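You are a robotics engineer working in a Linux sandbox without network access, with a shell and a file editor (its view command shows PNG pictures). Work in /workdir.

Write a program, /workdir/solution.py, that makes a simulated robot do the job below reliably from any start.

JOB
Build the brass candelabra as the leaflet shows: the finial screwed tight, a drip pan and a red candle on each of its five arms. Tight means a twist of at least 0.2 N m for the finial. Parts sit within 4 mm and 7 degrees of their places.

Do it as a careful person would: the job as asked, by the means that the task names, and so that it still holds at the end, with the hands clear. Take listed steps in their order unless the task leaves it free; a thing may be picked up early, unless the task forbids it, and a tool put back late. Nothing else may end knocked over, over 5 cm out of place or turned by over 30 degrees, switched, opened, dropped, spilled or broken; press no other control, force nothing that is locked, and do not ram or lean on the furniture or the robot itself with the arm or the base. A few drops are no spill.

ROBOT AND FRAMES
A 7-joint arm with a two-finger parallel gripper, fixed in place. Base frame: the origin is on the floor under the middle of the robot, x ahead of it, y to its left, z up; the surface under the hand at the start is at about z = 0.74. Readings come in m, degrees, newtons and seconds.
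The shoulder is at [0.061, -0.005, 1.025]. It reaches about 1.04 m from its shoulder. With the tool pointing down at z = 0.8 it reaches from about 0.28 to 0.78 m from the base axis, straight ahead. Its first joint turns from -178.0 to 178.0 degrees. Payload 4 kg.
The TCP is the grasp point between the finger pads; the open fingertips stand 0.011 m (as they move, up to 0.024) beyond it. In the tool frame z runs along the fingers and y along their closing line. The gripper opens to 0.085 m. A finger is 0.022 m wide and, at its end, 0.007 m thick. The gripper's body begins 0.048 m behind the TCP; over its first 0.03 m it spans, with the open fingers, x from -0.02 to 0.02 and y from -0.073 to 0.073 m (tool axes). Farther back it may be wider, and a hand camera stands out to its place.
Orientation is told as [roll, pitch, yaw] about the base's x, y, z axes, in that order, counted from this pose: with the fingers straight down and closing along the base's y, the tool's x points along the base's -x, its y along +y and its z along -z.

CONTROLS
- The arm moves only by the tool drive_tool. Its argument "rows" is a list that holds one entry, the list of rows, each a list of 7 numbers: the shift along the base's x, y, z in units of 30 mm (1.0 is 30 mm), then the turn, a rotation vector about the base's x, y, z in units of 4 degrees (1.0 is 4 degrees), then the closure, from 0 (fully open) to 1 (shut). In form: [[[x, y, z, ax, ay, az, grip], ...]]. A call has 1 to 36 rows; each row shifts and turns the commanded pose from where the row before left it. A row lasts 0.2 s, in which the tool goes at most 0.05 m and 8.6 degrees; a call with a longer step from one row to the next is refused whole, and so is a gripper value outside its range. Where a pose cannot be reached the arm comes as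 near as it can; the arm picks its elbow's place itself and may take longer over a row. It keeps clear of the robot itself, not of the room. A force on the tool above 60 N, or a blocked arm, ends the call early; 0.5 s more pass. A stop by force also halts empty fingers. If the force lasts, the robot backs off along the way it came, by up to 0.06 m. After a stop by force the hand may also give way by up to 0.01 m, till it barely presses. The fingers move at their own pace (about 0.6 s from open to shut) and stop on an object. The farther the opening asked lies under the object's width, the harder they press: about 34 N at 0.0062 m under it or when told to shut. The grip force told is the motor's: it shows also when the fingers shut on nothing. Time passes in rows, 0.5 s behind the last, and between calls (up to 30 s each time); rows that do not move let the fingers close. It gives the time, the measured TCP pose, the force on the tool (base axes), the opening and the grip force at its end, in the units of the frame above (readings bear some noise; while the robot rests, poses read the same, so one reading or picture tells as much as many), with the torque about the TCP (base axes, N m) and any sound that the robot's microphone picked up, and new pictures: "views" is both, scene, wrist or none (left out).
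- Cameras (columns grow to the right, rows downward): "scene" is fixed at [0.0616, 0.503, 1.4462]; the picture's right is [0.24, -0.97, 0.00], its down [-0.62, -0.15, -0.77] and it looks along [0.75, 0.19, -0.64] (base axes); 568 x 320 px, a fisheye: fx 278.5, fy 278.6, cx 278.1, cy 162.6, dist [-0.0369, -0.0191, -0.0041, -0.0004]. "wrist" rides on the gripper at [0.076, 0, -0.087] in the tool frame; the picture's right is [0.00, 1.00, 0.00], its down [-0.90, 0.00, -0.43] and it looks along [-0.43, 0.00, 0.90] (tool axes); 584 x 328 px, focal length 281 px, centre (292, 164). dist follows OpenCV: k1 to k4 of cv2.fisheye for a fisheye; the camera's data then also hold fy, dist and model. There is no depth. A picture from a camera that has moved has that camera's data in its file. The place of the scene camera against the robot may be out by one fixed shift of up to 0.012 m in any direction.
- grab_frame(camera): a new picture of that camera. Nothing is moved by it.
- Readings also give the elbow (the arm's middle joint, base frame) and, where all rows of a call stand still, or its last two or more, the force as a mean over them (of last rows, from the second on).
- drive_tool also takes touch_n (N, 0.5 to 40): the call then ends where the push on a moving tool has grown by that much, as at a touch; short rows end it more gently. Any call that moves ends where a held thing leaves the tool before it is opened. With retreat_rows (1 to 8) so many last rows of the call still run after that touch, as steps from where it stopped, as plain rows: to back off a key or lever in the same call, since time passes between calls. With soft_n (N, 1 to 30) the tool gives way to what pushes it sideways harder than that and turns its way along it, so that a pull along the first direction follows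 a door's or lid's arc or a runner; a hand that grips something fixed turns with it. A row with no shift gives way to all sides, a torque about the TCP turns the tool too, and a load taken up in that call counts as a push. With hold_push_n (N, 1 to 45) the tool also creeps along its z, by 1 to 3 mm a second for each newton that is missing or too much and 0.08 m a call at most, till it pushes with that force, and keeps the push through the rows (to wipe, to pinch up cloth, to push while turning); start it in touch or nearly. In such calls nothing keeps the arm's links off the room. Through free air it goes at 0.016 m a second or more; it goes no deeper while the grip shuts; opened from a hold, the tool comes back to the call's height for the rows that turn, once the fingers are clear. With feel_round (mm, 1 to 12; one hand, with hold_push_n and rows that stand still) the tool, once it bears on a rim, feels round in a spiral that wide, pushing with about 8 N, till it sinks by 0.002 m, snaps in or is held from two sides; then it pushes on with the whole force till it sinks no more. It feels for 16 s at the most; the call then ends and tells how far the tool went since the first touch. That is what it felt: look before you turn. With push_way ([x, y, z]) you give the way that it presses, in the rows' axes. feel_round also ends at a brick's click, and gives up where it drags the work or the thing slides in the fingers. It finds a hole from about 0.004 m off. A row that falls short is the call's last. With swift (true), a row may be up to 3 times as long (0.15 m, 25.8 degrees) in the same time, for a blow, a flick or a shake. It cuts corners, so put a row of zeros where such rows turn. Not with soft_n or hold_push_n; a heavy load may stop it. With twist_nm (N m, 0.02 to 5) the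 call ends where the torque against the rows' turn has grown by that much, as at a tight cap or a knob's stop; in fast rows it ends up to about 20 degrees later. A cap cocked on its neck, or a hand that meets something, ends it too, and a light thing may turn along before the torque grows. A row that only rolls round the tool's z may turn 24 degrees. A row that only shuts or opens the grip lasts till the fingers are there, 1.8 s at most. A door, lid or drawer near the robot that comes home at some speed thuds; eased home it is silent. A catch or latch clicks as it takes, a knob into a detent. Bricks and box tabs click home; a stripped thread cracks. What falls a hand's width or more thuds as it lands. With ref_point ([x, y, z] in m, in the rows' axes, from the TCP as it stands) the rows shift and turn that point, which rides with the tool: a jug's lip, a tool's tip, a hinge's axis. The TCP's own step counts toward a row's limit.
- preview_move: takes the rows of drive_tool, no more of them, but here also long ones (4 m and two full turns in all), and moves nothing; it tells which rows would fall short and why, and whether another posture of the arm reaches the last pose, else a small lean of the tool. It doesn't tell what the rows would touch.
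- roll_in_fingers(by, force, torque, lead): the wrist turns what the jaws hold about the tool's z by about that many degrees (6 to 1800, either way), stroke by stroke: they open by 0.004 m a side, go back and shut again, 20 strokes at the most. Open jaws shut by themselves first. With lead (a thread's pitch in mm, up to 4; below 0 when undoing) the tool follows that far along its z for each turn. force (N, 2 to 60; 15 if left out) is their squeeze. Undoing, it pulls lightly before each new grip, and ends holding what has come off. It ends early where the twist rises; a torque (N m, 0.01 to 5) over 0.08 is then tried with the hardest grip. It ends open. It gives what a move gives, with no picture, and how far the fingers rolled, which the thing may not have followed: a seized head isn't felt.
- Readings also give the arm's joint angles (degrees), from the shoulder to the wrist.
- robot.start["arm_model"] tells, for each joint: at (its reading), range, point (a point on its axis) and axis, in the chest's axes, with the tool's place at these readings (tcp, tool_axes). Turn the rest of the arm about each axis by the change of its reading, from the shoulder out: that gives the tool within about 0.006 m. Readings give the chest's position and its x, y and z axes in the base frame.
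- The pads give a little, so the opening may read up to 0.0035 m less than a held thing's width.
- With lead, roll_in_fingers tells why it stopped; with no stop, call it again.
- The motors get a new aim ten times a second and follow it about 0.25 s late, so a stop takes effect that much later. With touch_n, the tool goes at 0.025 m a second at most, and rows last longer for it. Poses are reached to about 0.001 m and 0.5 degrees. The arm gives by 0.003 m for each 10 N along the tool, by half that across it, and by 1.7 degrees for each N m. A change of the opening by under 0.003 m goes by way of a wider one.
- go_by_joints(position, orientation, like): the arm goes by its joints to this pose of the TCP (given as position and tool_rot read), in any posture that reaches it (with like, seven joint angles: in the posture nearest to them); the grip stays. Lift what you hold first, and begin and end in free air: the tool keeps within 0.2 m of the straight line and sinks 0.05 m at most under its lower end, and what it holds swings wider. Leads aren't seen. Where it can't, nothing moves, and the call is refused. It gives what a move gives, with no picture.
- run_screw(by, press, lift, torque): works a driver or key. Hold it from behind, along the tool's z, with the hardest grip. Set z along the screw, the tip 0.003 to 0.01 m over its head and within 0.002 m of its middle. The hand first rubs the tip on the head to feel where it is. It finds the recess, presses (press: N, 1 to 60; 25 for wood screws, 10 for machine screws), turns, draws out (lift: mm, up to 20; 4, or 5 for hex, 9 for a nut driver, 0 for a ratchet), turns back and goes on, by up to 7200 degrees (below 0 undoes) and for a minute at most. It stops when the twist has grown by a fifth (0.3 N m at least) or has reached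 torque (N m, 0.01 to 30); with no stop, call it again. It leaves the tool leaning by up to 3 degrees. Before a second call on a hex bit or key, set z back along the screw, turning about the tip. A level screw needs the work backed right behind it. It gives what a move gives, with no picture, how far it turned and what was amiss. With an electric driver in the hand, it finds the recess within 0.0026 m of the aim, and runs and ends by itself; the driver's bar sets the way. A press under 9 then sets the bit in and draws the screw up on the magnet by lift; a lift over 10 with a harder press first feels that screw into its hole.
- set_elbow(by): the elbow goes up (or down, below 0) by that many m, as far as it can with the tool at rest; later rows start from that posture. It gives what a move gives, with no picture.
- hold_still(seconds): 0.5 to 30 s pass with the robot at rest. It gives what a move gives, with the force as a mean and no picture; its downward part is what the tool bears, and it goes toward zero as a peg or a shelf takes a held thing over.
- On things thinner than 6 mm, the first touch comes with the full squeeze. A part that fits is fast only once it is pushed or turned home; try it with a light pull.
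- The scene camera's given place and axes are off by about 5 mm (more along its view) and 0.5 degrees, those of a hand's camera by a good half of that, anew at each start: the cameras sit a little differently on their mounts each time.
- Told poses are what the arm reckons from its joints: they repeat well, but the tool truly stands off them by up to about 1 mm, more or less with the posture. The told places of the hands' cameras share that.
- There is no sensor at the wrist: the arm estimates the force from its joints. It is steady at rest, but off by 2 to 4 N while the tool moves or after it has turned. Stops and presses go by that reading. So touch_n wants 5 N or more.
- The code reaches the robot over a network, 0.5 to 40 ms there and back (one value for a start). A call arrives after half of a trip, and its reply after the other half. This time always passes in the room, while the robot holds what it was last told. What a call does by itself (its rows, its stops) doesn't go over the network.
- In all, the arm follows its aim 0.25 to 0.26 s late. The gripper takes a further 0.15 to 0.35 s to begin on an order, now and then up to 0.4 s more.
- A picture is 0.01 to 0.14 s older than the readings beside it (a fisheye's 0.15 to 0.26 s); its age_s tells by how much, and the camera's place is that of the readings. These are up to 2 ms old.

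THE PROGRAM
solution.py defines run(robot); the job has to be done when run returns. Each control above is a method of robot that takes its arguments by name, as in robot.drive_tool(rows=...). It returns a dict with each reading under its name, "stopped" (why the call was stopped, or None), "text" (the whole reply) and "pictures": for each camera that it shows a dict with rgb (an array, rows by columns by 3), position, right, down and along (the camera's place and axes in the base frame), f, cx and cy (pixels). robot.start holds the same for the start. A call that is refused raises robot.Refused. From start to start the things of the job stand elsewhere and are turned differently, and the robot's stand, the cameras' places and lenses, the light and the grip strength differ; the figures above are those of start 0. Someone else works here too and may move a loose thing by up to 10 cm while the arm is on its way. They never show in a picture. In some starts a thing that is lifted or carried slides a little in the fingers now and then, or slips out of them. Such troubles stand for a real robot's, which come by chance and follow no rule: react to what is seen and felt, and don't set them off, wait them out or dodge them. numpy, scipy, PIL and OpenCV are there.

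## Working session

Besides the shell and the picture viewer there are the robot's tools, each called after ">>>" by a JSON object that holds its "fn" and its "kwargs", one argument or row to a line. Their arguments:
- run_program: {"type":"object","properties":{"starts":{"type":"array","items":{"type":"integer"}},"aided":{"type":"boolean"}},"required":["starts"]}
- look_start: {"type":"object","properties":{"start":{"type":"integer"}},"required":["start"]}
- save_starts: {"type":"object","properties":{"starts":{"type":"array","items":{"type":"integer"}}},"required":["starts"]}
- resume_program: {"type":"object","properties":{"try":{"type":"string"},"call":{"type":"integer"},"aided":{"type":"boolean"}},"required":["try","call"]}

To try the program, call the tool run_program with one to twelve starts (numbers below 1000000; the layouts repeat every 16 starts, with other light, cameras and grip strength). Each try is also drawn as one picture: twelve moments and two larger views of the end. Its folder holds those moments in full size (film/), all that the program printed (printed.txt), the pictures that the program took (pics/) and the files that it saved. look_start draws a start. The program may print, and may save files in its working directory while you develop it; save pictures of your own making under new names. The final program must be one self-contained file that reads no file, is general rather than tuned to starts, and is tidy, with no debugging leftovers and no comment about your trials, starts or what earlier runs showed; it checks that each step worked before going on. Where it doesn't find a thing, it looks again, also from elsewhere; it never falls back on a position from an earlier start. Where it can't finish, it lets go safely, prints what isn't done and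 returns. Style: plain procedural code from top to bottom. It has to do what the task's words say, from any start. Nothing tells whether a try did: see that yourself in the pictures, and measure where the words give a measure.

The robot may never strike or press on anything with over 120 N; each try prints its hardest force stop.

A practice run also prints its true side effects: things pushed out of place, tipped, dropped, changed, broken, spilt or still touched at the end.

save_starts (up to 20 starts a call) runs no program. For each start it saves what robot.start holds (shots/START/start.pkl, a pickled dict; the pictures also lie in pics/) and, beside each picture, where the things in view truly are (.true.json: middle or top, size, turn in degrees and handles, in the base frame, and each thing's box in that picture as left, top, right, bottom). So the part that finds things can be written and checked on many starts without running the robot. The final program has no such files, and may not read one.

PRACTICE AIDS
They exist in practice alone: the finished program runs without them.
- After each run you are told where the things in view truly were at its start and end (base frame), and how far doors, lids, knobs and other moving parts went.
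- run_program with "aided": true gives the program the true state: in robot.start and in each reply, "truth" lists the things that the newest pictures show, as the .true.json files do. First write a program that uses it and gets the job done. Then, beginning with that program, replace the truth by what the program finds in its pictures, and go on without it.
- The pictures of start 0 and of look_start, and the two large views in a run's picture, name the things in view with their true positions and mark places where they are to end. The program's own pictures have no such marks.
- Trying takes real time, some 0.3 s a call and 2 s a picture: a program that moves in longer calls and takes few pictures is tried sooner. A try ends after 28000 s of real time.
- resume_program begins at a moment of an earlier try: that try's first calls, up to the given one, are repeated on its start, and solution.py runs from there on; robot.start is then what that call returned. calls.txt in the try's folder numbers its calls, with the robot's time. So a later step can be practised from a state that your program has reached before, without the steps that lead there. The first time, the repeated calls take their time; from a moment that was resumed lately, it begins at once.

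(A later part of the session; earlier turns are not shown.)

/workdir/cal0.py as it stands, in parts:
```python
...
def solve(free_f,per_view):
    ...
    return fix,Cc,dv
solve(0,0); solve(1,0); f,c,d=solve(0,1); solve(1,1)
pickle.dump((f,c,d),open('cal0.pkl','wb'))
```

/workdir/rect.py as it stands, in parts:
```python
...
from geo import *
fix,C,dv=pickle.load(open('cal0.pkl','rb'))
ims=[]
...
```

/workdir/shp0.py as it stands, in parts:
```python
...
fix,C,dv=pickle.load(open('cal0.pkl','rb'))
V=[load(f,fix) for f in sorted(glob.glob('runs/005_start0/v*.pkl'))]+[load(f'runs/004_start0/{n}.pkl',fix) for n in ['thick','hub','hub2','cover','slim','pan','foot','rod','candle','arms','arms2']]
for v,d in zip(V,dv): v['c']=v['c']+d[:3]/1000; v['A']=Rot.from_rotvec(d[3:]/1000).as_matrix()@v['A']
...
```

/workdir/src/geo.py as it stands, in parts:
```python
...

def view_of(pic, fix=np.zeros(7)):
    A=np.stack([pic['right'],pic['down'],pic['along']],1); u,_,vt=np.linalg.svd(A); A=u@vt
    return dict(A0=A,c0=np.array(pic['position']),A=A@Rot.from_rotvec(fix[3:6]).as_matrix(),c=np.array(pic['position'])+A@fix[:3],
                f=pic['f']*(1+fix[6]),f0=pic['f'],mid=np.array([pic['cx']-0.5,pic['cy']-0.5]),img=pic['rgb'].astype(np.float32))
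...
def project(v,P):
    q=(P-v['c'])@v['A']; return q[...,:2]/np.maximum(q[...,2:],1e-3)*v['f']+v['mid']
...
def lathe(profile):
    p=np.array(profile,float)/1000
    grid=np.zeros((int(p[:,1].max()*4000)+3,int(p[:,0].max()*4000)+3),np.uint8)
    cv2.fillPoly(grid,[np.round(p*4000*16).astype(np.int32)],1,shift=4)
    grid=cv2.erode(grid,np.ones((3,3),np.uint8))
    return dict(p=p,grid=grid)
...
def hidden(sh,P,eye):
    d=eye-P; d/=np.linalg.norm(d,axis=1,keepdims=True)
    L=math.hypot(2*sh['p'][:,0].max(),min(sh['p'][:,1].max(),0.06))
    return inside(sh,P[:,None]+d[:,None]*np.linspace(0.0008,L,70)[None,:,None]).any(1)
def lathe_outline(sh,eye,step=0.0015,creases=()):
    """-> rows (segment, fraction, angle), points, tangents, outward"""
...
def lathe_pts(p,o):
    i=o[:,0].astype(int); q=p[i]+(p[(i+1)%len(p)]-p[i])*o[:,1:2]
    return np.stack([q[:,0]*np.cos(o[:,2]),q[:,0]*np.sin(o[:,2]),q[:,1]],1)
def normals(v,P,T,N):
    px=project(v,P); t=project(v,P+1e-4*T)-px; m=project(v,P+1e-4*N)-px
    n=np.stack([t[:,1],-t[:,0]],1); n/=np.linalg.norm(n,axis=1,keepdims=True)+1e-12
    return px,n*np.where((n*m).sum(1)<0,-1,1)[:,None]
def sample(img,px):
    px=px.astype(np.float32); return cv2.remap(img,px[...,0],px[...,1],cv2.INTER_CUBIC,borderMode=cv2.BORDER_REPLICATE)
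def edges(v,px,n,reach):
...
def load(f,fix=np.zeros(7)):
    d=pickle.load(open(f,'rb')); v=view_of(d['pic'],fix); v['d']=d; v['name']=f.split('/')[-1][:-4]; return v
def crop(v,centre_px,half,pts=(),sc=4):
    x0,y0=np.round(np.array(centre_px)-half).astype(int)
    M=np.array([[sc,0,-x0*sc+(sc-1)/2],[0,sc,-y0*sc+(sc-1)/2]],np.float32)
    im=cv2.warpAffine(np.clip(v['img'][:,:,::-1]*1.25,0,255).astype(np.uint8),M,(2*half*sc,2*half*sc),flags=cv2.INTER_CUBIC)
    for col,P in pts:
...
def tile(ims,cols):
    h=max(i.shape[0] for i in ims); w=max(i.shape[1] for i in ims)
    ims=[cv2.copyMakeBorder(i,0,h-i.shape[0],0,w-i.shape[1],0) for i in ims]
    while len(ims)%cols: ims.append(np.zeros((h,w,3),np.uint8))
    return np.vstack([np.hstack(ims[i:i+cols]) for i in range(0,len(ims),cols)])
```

View /workdir/v/t.png

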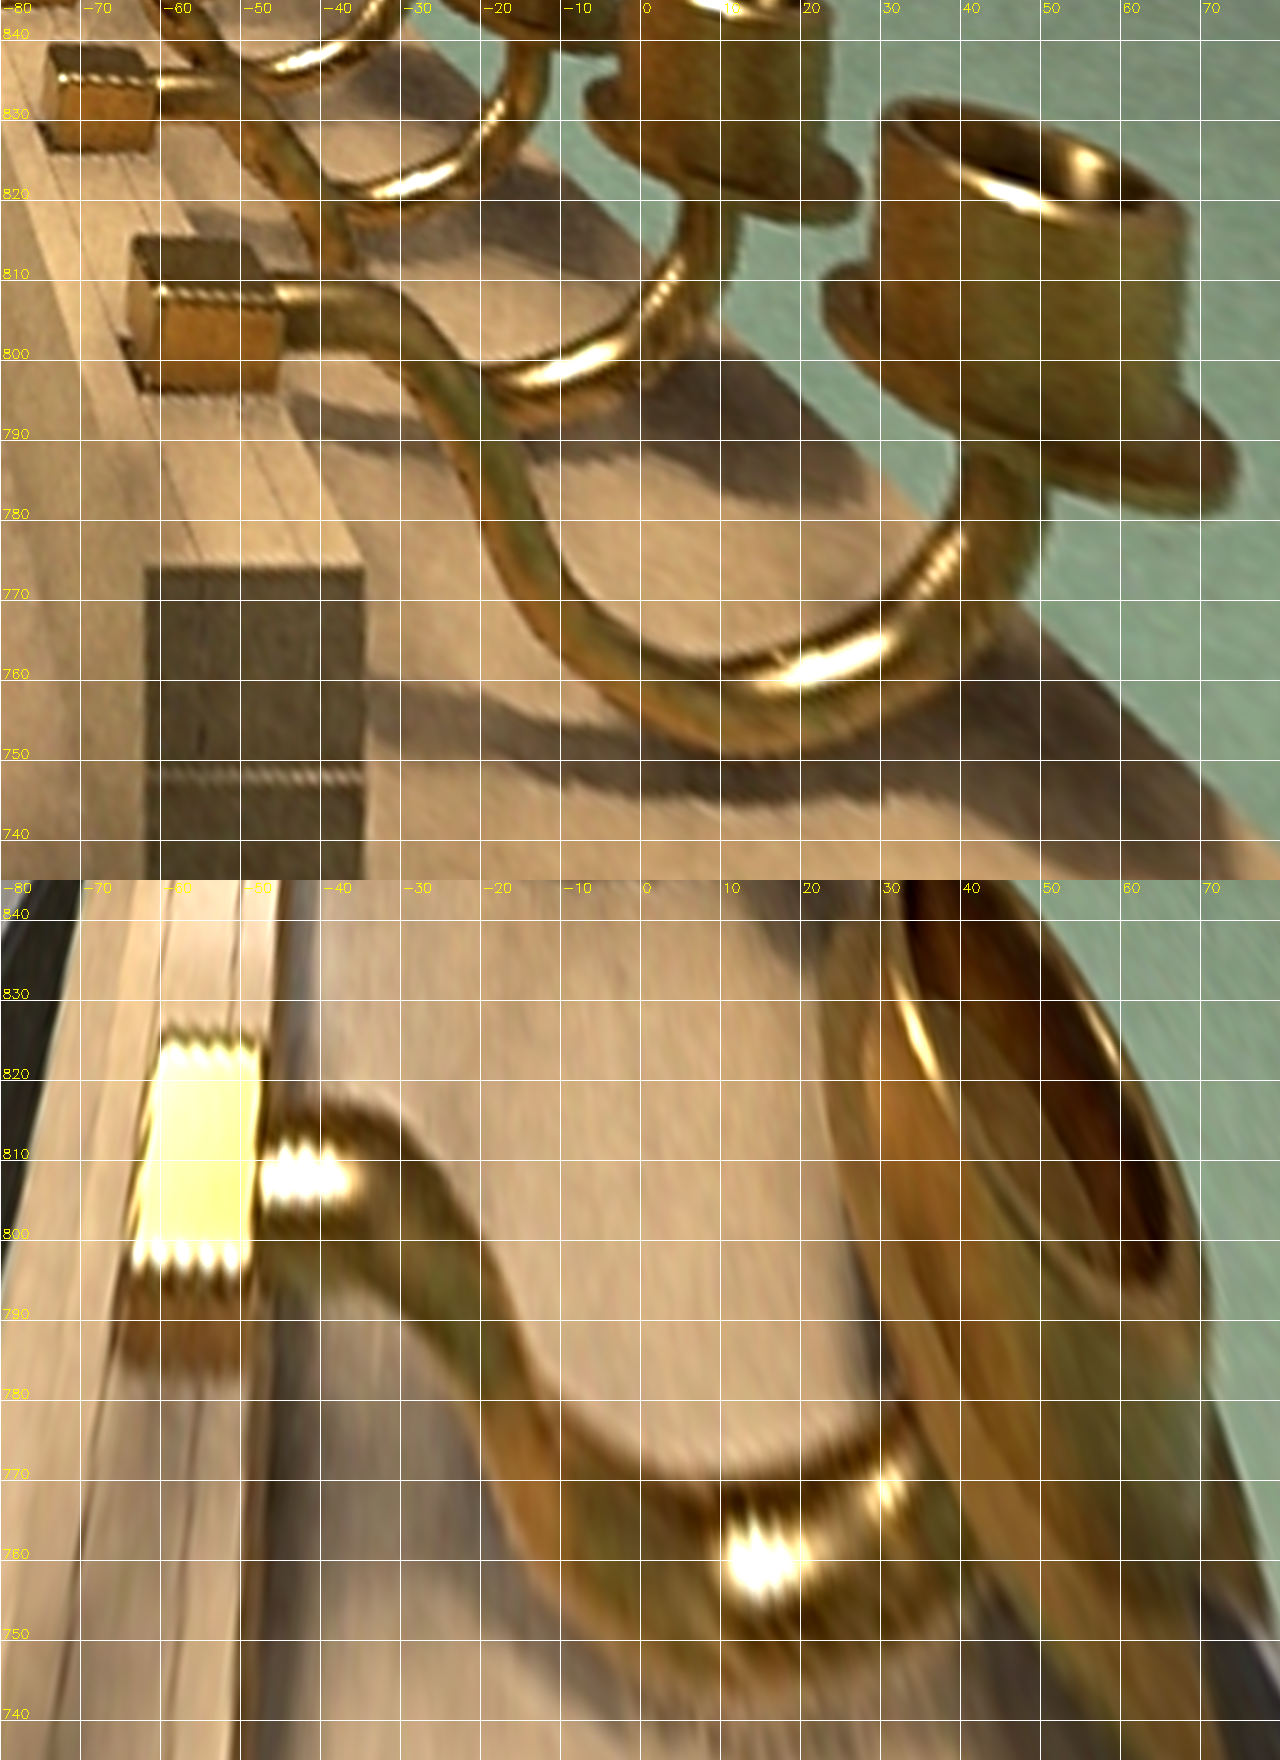

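```bash
cd /workdir; cat > shp1.py <<'E'
import sys; sys.path.insert(0,'src')
from geo import *
np.set_printoptions(precision=1,suppress=True,linewidth=200)
fix,C,dv=pickle.load(open('cal0.pkl','rb'))
def rob(r): return np.sign(r)*np.sqrt(np.log1p(r*r))
def fingers(px): return (px[:,1]>200)&(abs(px[:,0]-292)>75)
V=[load(f'runs/007_start0/r{i}.pkl',fix) for i in range(1,7)]+[load(f'runs/004_start0/{n}.pkl',fix) for n in ['arms','arms2','foot']]
TUBE=np.array([(10,6.5),(19,7.5),(27,5.5),(34,-2),(40,-12),(47,-24),(55.5,-33.5),(66,-38),(76,-38.3),(88,-34.5),(97,-26),(102,-14),(103.6,-2)],float)
x0=np.r_[103.6, 18,1,4, 13.3,31.8,10.5, -5,10.5,6,11.5, 4.0, TUBE.ravel()]
def parts(x):
    cx,rf,z0,z1,rc,zt,ri=x[:7]; b=x[7:11]
    return cx,np.array([(0,z0),(rf,z0),(rf,z1),(rc,z1),(rc,zt),(ri,zt),(ri,z1+3),(0,z1+3)]),b,x[11],x[12:].reshape(-1,2)
def feats(x,eye):
    """closure giving points for any parameter vector"""
    cx,prof,b,rt,tb=parts(x); sh=lathe(prof); e=eye-[cx/1000,0,0]
    o,P,T,N=lathe_outline(sh,e,0.002,creases=(5,))
    be=[]
    lo=np.array([b[0],-b[2],0])/1000; hi=np.array([b[1],b[2],b[3]])/1000
    for ax in range(3):
        i,j=[k for k in range(3) if k!=ax]
        for si in (0,1):
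            for sj in (0,1):
                fi=eye[i]>hi[i] if si else eye[i]<lo[i]; fj=eye[j]>hi[j] if sj else eye[j]<lo[j]
                if fi!=fj:
                    for t in np.linspace(.15,.85,6):
                        u=np.zeros(3); u[ax]=t; u[i]=si; u[j]=sj; n=np.zeros(3); n[i]=2*si-1; n[j]=2*sj-1; be.append(np.r_[u,np.eye(3)[ax],n])
    be=np.array(be)
    k=np.repeat(np.arange(len(tb)-1),4); t=np.tile([.125,.375,.625,.875],len(tb)-1)
    def tube(tb): 
        q=tb[k]+(tb[k+1]-tb[k])*t[:,None]; return np.stack([q[:,0],0*t,q[:,1]],1)/1000
    d=tb[k+1]-tb[k]; Tt=np.stack([d[:,0],0*t,d[:,1]],1); Tt/=np.linalg.norm(Tt,axis=1,keepdims=True); Nt=np.cross(Tt,eye-tube(tb)); Nt/=np.linalg.norm(Nt,axis=1,keepdims=True)
    def pts(x):
        cx,prof,b,rt,tb=parts(x); lo=np.array([b[0],-b[2],0])/1000; hi=np.array([b[1],b[2],b[3]])/1000
        return np.vstack([lathe_pts(prof/1000,o)+[cx/1000,0,0],lo+(hi-lo)*be[:,:3],tube(tb)+Nt*rt/1000,tube(tb)-Nt*rt/1000])
    Pa=pts(x); vis=~hidden(sh,Pa-[cx/1000,0,0],e)
    return pts,np.vstack([T,be[:,3:6],Tt,Tt]),np.vstack([N,be[:,6:],Nt,-Nt]),vis
cs=np.array([[188,672.5],[154.3,704.7],[120.7,737.2],[87,769.6],[53.3,802]]); u=np.array([math.cos(.803),math.sin(.803)])
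poses=np.array([[*(c-58*u),799.5,46,4] for c in cs]); 
def pose(q): return Rot.from_euler('yz',[q[4],q[3]],degrees=True).as_matrix(),q[:3]/1000
x=x0.copy(); dvs=np.zeros((len(V),3))
for reach in [4,3,2,1.5,1.5]:
    obs=[]
    for i,v in enumerate(V):
        for a in range(5 if i<7 else 1):
            R,t=pose(poses[a]); t=t+dvs[i]/1000; pts,T,N,vis=feats(x,(v['c']-t)@R); px,n=normals(v,pts(x)@R.T+t,T@R.T,N@R.T); off,ok=edges(v,px,n,reach); ok&=vis&~fingers(px)
            obs.append((i,a,pts,ok,(px+n*off[:,None])[ok],n[ok],px[vis]))
    def res(y):
        xx=y[:len(x0)]; ps=y[len(x0):len(x0)+25].reshape(5,5); dv=y[len(x0)+25:].reshape(-1,3); r=[]
        for i,a,pts,ok,e,n,_ in obs:
            R,t=pose(ps[a]); r.append(rob(((project(V[i],pts(xx)[ok]@R.T+t+dv[i]/1000)-e)*n).sum(1)/0.35))
        w=np.ones(len(x0))*1.5; w[7]=30
        return np.concatenate(r+[(xx-x0)*w,dv.ravel()*6,(ps[:,2]-799.5)*2])
    s=least_squares(res,np.r_[x,poses.ravel(),dvs.ravel()],max_nfev=5); y=s.x
    x=y[:len(x0)]; poses=y[len(x0):len(x0)+25].reshape(5,5); dvs=y[len(x0)+25:].reshape(-1,3)
print('cup x, rf,z0,z1,rc,zt,ri',x[:7],'block',x[7:11],'rt',x[11]); print([tuple(float(round(a,1)) for a in p) for p in x[12:].reshape(-1,2)]); print(poses); print(dvs.T, np.median(abs(s.fun))*.35)
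ims=[]
for i in (1,7):
    px=np.vstack([o[6] for o in obs if o[0]==i]); ims.append(crop(V[i],[250,150] if i==1 else [300,180],150,[((255,0,255),px)],3))
cv2.imwrite('v/t.png',tile(ims,2))
# hub sockets
H=[load(f'runs/005_start0/{n}.pkl',fix) for n in ['v10','v12','v13','v14','v15']]+[load('runs/004_start0/hub.pkl',fix)]+[load(f'runs/007_start0/{n}.pkl',fix) for n in ['thick1','hub0']]
def sock(y):
    r0,r1,w=y[:3]; t=np.linspace(.2,.8,5); P=[];T=[];N=[]
    for k in range(5):
        a=math.radians(y[3]+72*k); e=np.array([math.cos(a),math.sin(a),0]); f=np.array([-e[1],e[0],0])
        for s in t:
            P+=[e*r0+f*w*(2*s-1),e*r1+f*w*(2*s-1),e*(r0+(r1-r0)*s)+f*w,e*(r0+(r1-r0)*s)-f*w]; T+=[f,f,e,e]; N+=[-e,e,f,-f]
    return np.array(P)/1000,np.array(T),np.array(N)
best=None
y=np.r_[14.5,25,4.3,-66+90,np.tile([132.5,475.1],len(H))]
for reach in [3,2,1.5,1.5]:
    P,T,N=sock(y); obs=[]
    for i,v in enumerate(H):
        px,n=normals(v,P+np.r_[y[4+2*i:6+2*i],762]/1000,T,N); off,ok=edges(v,px,n,reach); obs.append((ok,(px+n*off[:,None])[ok],n[ok]))
    s=least_squares(lambda y:np.concatenate([rob(((project(H[i],sock(y)[0][ok]+np.r_[y[4+2*i:6+2*i],762]/1000)-e)*n).sum(1)/.3) for i,(ok,e,n) in enumerate(obs)]),y); y=s.x
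np.set_printoptions(precision=2); print('sockets',y,np.median(abs(s.fun))*.3)
E
time python3 shp1.py
```

```text
cup x, rf,z0,z1,rc,zt,ri [103.7  17.8   2.8   6.1  13.3  31.2  10.4] block [-5.  10.3  5.6 11.2] rt 3.9513372038722463
[(10.1, 5.8), (19.2, 6.9), (26.0, 6.2), (33.9, -2.2), (39.6, -10.9), (46.1, -25.1), (55.3, -33.9), (65.9, -38.8), (76.2, -38.9), (87.6, -33.7), (97.1, -26.3), (102.9, -14.4), (103.7, -2.0)]
[[147.9 630.1 800.4  46.1   3.6]
 [114.  662.8 800.8  46.    3.9]
 [ 80.2 695.3 800.8  46.1   3.9]
 [ 46.2 728.2 800.4  46.    3.7]
 [ 12.5 760.9 800.4  46.    3.8]]
[[-0.6  0.1 -0.3  0.3 -0.1 -0.1  0.2  0.3  0.2]
 [-0.2 -0.2  0.2  0.2 -0.1 -0.4  0.2  0.2  0.1]
 [-0.2 -0.1  0.5 -0.  -0.1 -0.  -0.1  0.5  0.2]] 0.1816210762132461
sockets [ 14.19  22.8    2.78  26.4  132.46 475.15 132.34 475.12 132.54 475.25 132.33 475.18 132.27 475.32 132.46 475.06 132.73 475.16 132.75 475.23] 0.291563957015103
real	0m26.506s
user	0m30.052s
sys	0m0.273s
```

View /workdir/v/t.png

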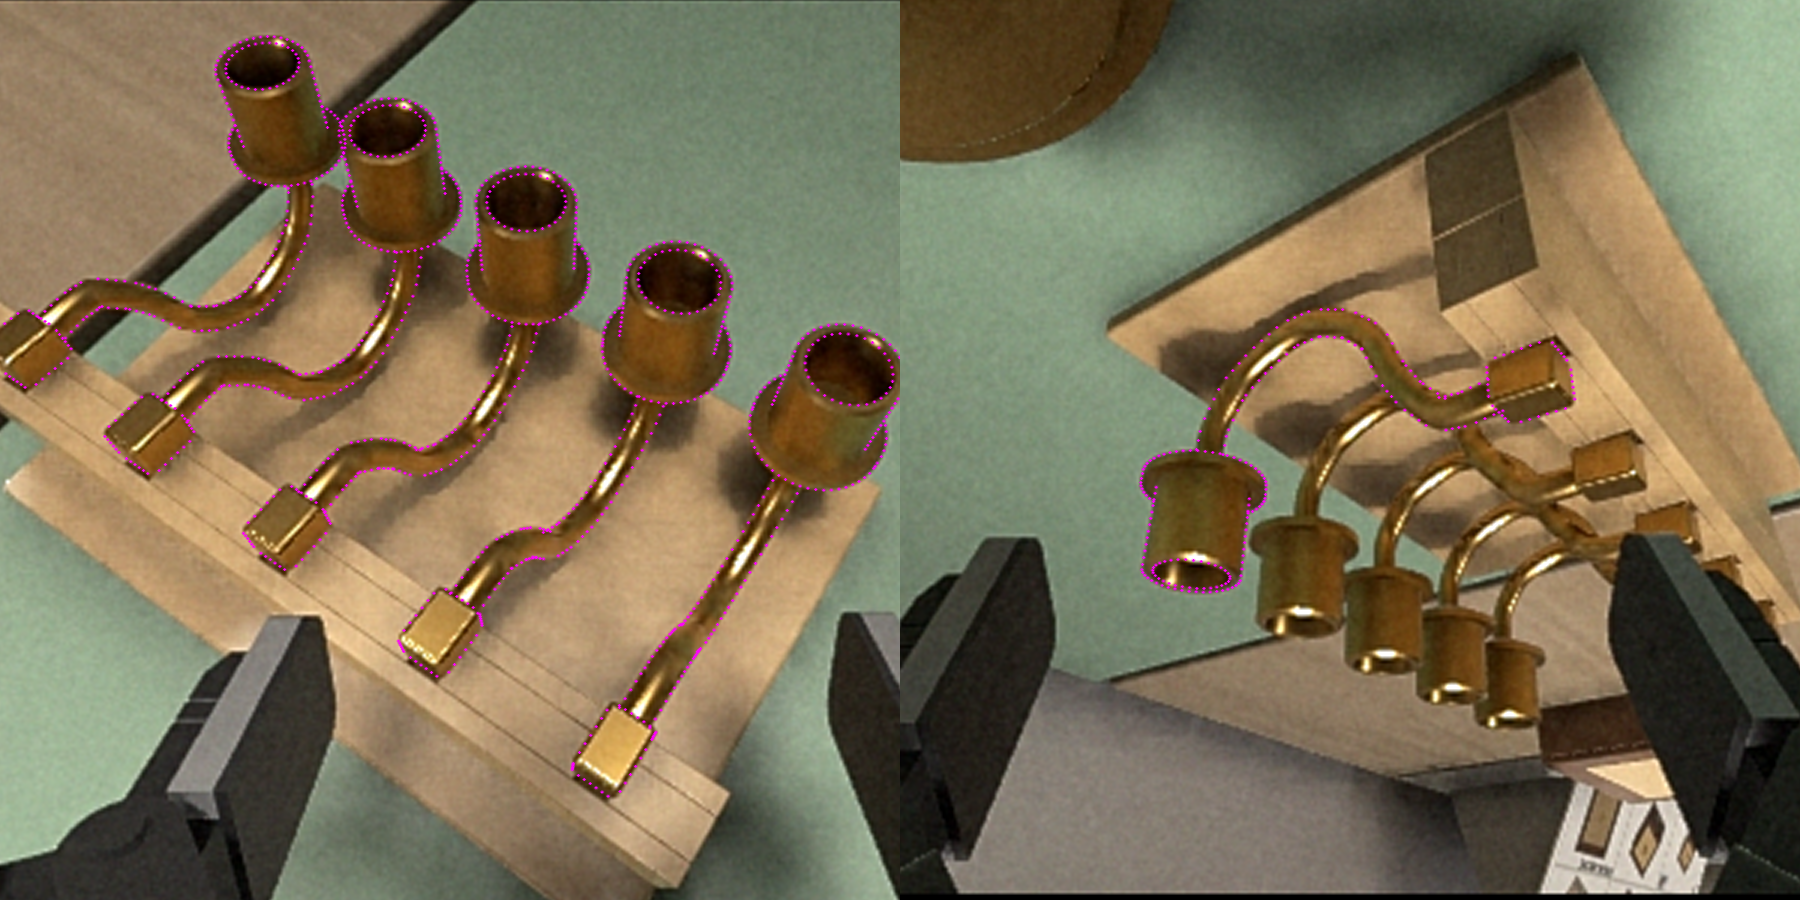

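```bash
cd /workdir; cat > shp2.py <<'E'
import sys; sys.path.insert(0,'src')
from geo import *
np.set_printoptions(precision=2,suppress=True,linewidth=200)
fix,C,dv=pickle.load(open('cal0.pkl','rb'))
def rob(r): return np.sign(r)*np.sqrt(np.log1p(r*r))
def sock(y):
    r0,r1,w=y[:3]; t=np.linspace(.2,.8,5); P=[];T=[];N=[]
    for k in range(5):
        a=math.radians(y[3]+72*k); e=np.array([math.cos(a),math.sin(a),0]); f=np.array([-e[1],e[0],0])
        for s in t:
            P+=[e*r0+f*w*(2*s-1),e*r1+f*w*(2*s-1),e*(r0+(r1-r0)*s)+f*w,e*(r0+(r1-r0)*s)-f*w]; T+=[f,f,e,e]; N+=[-e,e,f,-f]
    return np.array(P)/1000,np.array(T),np.array(N)
def hubfit(H,xy,z):
    v=H[0]; sc=[sample(v['img'],project(v,np.array([[xy[0]+19.5*math.cos(math.radians(a+72*k)),xy[1]+19.5*math.sin(math.radians(a+72*k)),z] for k in range(5)])/1000)[None])[...,0].sum() for a in range(72)]
    y=np.r_[14.5,25,4.3,np.argmin(sc),np.tile(xy,len(H))]
    for reach in [4,3,2,1.5,1.5]:
        P,T,N=sock(y); obs=[]
        for i,v in enumerate(H):
            px,n=normals(v,P+np.r_[y[4+2*i:6+2*i],z]/1000,T,N); off,ok=edges(v,px,n,reach); obs.append((ok,(px+n*off[:,None])[ok],n[ok]))
        s=least_squares(lambda y:np.concatenate([rob(((project(H[i],sock(y)[0][ok]+np.r_[y[4+2*i:6+2*i],z]/1000)-e)*n).sum(1)/.3) for i,(ok,e,n) in enumerate(obs)]),y); y=s.x
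    print('sockets',y,np.median(abs(s.fun))*.3)
hubfit([load(f'runs/005_start0/{n}.pkl',fix) for n in ['v13','v10','v12','v14','v15']]+[load('runs/004_start0/hub.pkl',fix)]+[load(f'runs/007_start0/{n}.pkl',fix) for n in ['thick1','hub0']],[132.5,475.1],762)
hubfit([load('runs/007_start0/r0.pkl',fix)],[302.1,576.3],853)
# fingers: back-project onto the pad planes
def tip(w): return 0.011+math.sqrt(0.05715**2-(w/2-0.00543)**2)-0.0435
ims=[]
for f in ['runs/007_start0/hub0.pkl','runs/005_start0/v00.pkl','runs/005_start0/g025.pkl','runs/005_start0/g075.pkl']:
    v=load(f,fix); d=v['d']; w=d['w']; print(w,(v['c']-d['p'])@d['R']*1000, (v['c0']-d['p'])@d['R']*1000, (d['R'].T@v['A0']).ravel().round(4).tolist())
    P=[]
    for s in (-1,1):
        for t in np.linspace(0,1,25):
            for x in (-.011,.011):
                for y in (0,.007): P.append([x,s*(w/2+y),tip(w)-0.0375*t])
            for y in (0,.007): P.append([-.011+.022*t,s*(w/2+y),tip(w)])
    px=project(v,np.array(P)@d['R'].T+d['p']); v['img']=v['img']**0.5*12
    ims+=[crop(v,px[:len(px)//2].mean(0),55,[((255,0,255),px)],4),crop(v,px[len(px)//2:].mean(0),55,[((255,0,255),px)],4)]
cv2.imwrite('v/t.png',tile(ims,4))
E
python3 shp2.py; grep -n grab runs/007_start0/calls.txt | sed -n 14,17p
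```

```text
sockets [ 13.98  23.99   4.11   6.18 132.49 475.27 132.57 475.11 132.39 475.09 132.28 475.16 132.35 475.25 132.51 475.01 132.72 475.14 132.57 475.12] 0.08672663975117614
sockets [ 13.99  23.89   4.09  48.59 301.81 575.46] 0.12100467778259458
0.0805 [ 78.89  -0.77 -92.34] [ 75.42  -0.56 -87.15] [-0.0013, -0.9024, -0.4309, 1.0, -0.0017, 0.0005, -0.0012, -0.4309, 0.9024]
0.0851 [ 79.35  -1.19 -92.26] [ 75.88  -0.98 -87.07] [-0.001, -0.9023, -0.4311, 1.0, -0.0005, -0.0013, 0.0009, -0.4311, 0.9023]
0.064 [ 79.24  -1.19 -92.01] [ 75.77  -0.98 -86.83] [-0.0014, -0.9023, -0.431, 1.0, -0.0012, -0.0006, -0.0, -0.431, 0.9023]
0.0213 [ 79.17  -1.13 -92.01] [ 75.7   -0.92 -86.83] [-0.0014, -0.9023, -0.431, 1.0, -0.0013, -0.0006, -0.0001, -0.431, 0.9023]
54:54 66.9 s grab_frame
57:57 69.3 s grab_frame
62:62 73.2 s grab_frame
66:66 76.8 s grab_frame
```

View /workdir/v/t.png

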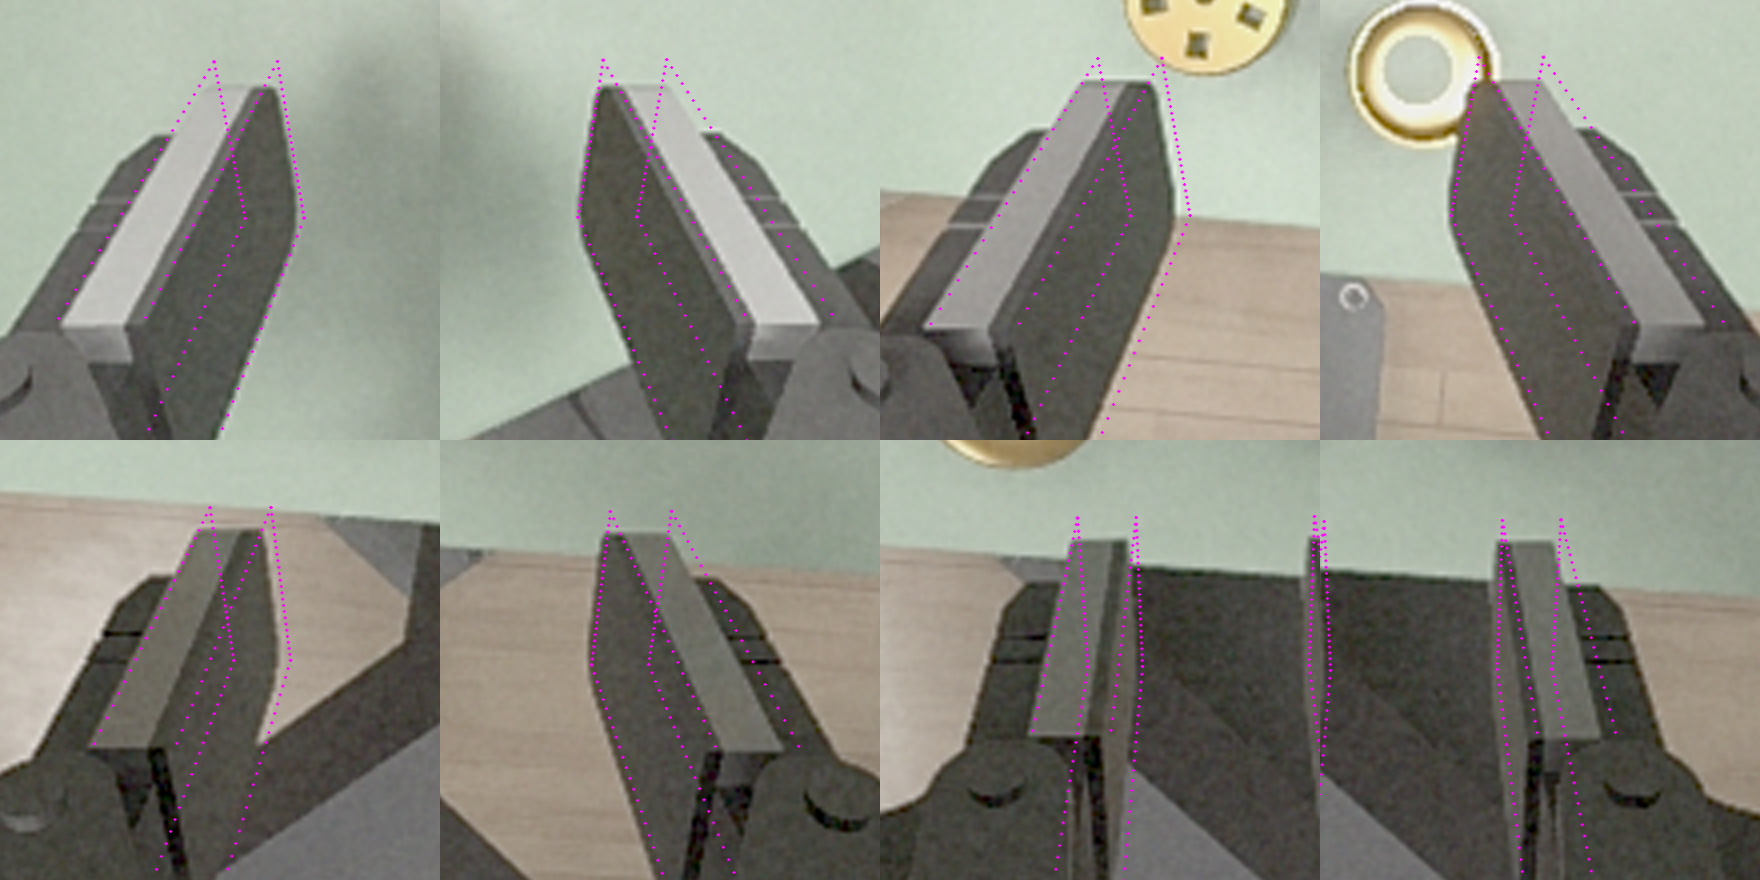

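```bash
cd /workdir; cat > chk.py <<'E'
import sys; sys.path.insert(0,'src')
from geo import *
np.set_printoptions(precision=2,suppress=True,linewidth=200)
CAM=np.array([0.076,0,-0.0868])
for f in sorted(glob.glob('runs/005_start0/v*.pkl'))[::2]+sorted(glob.glob('runs/007_start0/[rh]*.pkl'))+glob.glob('runs/003_start0/*.pkl'):
    v=load(f); d=v['d']; print(f[5:],(v['c0']-d['p'])@d['R']*1000,'base',(v['c0']-d['p']-d['R']@CAM)*1000,d['pic'].get('age_s'))
for s in range(16):
    d=pickle.load(open(f'shots/{s}/start.pkl','rb')); R=Rot.from_euler('xyz',d['tool_rot'],degrees=True).as_matrix()@np.diag([-1,1,-1.])
    print(s,(d['pictures']['wrist']['position']-d['position']-R@CAM)*1000,(np.array(d['arm_model']['tcp'])+d['chest position']-d['position'])*1000, d['arm_model']['point'][0])
E
python3 chk.py
```

```text
005_start0/v00.pkl [ 75.88  -0.98 -87.07] base [-0.89  0.46  0.2 ] 0.043
005_start0/v02.pkl [ 77.    -0.88 -86.4 ] base [-1.16  0.64 -0.4 ] 0.023
005_start0/v04.pkl [ 77.32   0.23 -86.67] base [-1.32 -0.23  0.11] 0.046
005_start0/v06.pkl [ 76.12  -0.86 -87.17] base [-0.75  0.44  0.36] 0.022
005_start0/v08.pkl [ 75.14   0.49 -86.4 ] base [-0.97  0.18 -0.4 ] 0.027
005_start0/v10.pkl [ 75.98   1.33 -86.33] base [-1.31  0.24 -0.46] 0.029
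005_start0/v12.pkl [ 75.53  -0.57 -87.15] base [-0.74  0.34  0.11] 0.021
005_start0/v14.pkl [ 77.33  -0.77 -86.36] base [-1.49  0.58  0.04] 0.046
005_start0/v16.pkl [ 77.03   0.24 -86.73] base [-1.06  0.06 -0.07] 0.025
005_start0/v18.pkl [ 75.79  -0.66 -86.47] base [-0.64  0.27 -0.33] 0.016
007_start0/hub0.pkl [ 75.42  -0.56 -87.15] base [-0.83  0.29  0.07] 0.048
007_start0/hub1.pkl [ 75.3   -0.72 -86.88] base [-0.87  0.45 -0.23] 0.047
007_start0/hub2.pkl [ 75.39  -0.63 -87.23] base [-0.9   0.34  0.13] 0.025
007_start0/hub3.pkl [ 76.17  -0.93 -87.09] base [-0.81  0.47  0.33] 0.029
007_start0/hub4.pkl [ 76.17  -1.33 -87.31] base [-1.21  0.57  0.53] 0.026
007_start0/hub5.pkl [ 75.82  -0.63 -86.79] base [-0.63  0.15 -0.08] 0.02
007_start0/hub6.pkl [ 76.24  -1.35 -86.97] base [-1.13  0.76  0.26] 0.034
007_start0/hub7.pkl [ 76.08  -1.13 -86.71] base [-0.94  0.63 -0.04] 0.017
007_start0/r0.pkl [ 75.97  -0.76 -86.75] base [-0.68  0.36 -0.05] 0.037
007_start0/r1.pkl [ 76.07  -1.29 -86.44] base [-1.22  0.52 -0.2 ] 0.018
007_start0/r2.pkl [ 76.26  -0.92 -86.57] base [-0.85  0.5   0.05] 0.049
007_start0/r3.pkl [ 77.06  -0.86 -85.71] base [-1.5   0.86  0.26] 0.018
007_start0/r4.pkl [ 76.84  -0.22 -85.97] base [-0.99  0.67  0.01] 0.029
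007_start0/r5.pkl [ 75.82  -1.08 -87.35] base [-1.14  0.37  0.22] 0.041
007_start0/r6.pkl [ 76.23  -1.08 -86.91] base [-1.05  0.23  0.26] 0.024
003_start0/c1.pkl [ 76.76   0.93 -86.9 ] base [-1.2   0.12  0.11] 0.02
003_start0/c0.pkl [ 76.82   0.7  -86.6 ] base [-1.07 -0.09 -0.2 ] 0.046
003_start0/a0.pkl [ 76.93   1.28 -86.7 ] base [-1.56  0.24 -0.1 ] 0.025
003_start0/b0.pkl [ 76.73   1.17 -86.78] base [-1.27  0.39 -0.37] 0.047
003_start0/b2.pkl [ 76.42   0.86 -86.97] base [-0.92  0.29 -0.06] 0.029
003_start0/b1.pkl [ 76.83   0.96 -87.1 ] base [-1.29  0.07 -0.15] 0.023
0 [-1.5  0.2 -0.1] [0.  0.  0.2] [0.06, 0.0, -0.1284]
1 [ 0.7  0.9 -0.2] [ 0.1  0.3 -0. ] [0.06, 0.0, -0.1284]
2 [ 0.8  0.3 -0.3] [-0.2  0.2 -0.1] [0.06, 0.0, -0.1284]
3 [-0.1  0.9  0.2] [0.3 0.  0.2] [0.06, 0.0, -0.1284]
4 [-1.6  0.  -0.2] [0.  0.1 0.1] [0.06, 0.0, -0.1284]
5 [-1.8 -0.1 -0.1] [0.  0.1 0.3] [0.06, 0.0, -0.1284]
6 [ 0.5 -0.1  0.1] [ 0.1  0.  -0. ] [0.06, 0.0, -0.1284]
7 [ 0.5 -0.1 -0.1] [-0.2 -0.1  0.3] [0.06, 0.0, -0.1284]
8 [-0.4  -0.27 -0.6 ] [-0.1 -0.1  0.1] [0.06, 0.0, -0.1284]
9 [-0.15  1.17 -0.17] [-0.1  0.1  0.1] [0.06, 0.0, -0.1284]
10 [ 0.8  0.6 -0.3] [ 0.2 -0.1  0. ] [0.06, 0.0, -0.1284]
11 [ 1.   -0.67 -0.2 ] [ 0.3 -0.4 -0.1] [0.06, 0.0, -0.1284]
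12 [ 0.8 -0.6 -0.4] [-0.1 -0.1 -0.1] [0.06, 0.0, -0.1284]
13 [ 0.45 -1.13 -0.17] [ 0.  -0.1 -0. ] [0.06, 0.0, -0.1284]
14 [-1.4   0.13 -0.3 ] [-0.2  0.1 -0.2] [0.06, 0.0, -0.1284]
15 [-0.95 -1.2  -0.13] [-0.  -0.2 -0. ] [0.06, 0.0, -0.1284]
```

```bash
cd /workdir; python3 - <<'E'
s=open('src/geo.py').read()
s=s.replace("d=pickle.load(open(f,'rb')); v=view_of(d['pic'],fix)","""d=pickle.load(open(f,'rb'))
    import os
    if os.environ.get('TCP'):
        q=d['pic']; A=np.stack([q['right'],q['down'],q['along']],1); R=A@MOUNT.T; d['R']=R; q['position']=d['p']+R@np.array([0.076,0,-0.0868])
    v=view_of(d['pic'],fix)""").replace("def view_of","_a=math.radians(25.5); MOUNT=np.array([[0,-math.cos(_a),-math.sin(_a)],[1,0,0],[0,-math.sin(_a),math.cos(_a)]])\ndef view_of")
open('src/geo.py','w').write(s)
s=open('cal0.py').read()
s=s.replace("solve(0,0); solve(1,0); f,c,d=solve(0,1); solve(1,1)","solve(0,0); f,c,d=solve(0,1)").replace("cal0.pkl","cal1.pkl")
open('cal1.py','w').write(s)
E
TCP=1 python3 cal1.py
```

```text
free_f 0 per_view 0 fix [-0.26 -1.11 -6.01 -0.92 -2.37  4.82 -0.  ] med px 0.16729646600747552 116
[[187.48 427.58 794.82   4.17]
 [133.56 474.8  761.91   4.2 ]
 [274.51 446.3  784.65   4.11]
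 [231.3  335.1  750.89   4.21]
 [401.11 487.19 741.17  14.03]
 [454.64 366.59 741.24  13.89]
 [538.44 275.24 740.92  13.84]
 [310.18 288.44 741.56  13.87]]
free_f 0 per_view 1 fix [-0.35 -1.29 -5.99 -1.54 -2.09  5.26  0.  ] med px 0.14697151399254235 117
[[187.51 427.59 794.81   4.18]
 [133.62 474.84 761.93   4.2 ]
 [274.54 446.26 784.69   4.11]
 [231.28 335.07 750.86   4.22]
 [401.12 487.15 741.02  14.03]
 [454.7  366.55 741.05  13.91]
 [538.52 275.14 740.61  13.84]
 [310.15 288.41 741.43  13.87]]
[0.09 0.09 0.11 0.15 0.13 0.14]
[[-0.02 -0.05 -0.01  0.07  0.06 -0.02 -0.15  0.07  0.09 -0.03 -0.22 -0.19  0.07  0.09  0.04  0.03 -0.08 -0.08  0.16 -0.08  0.13  0.05  0.01 -0.01  0.08 -0.03]
 [ 0.1   0.09  0.16  0.11 -0.03 -0.03  0.11  0.05 -0.08 -0.1   0.05 -0.11 -0.01 -0.11  0.03  0.   -0.02 -0.23 -0.05  0.06 -0.04  0.01  0.03 -0.11  0.07  0.01]
 [ 0.08 -0.13 -0.    0.04 -0.04 -0.27  0.09 -0.06 -0.04  0.01  0.16  0.16  0.03 -0.01  0.08  0.04 -0.09 -0.15 -0.01 -0.1  -0.   -0.07  0.18  0.21 -0.01 -0.11]]
```

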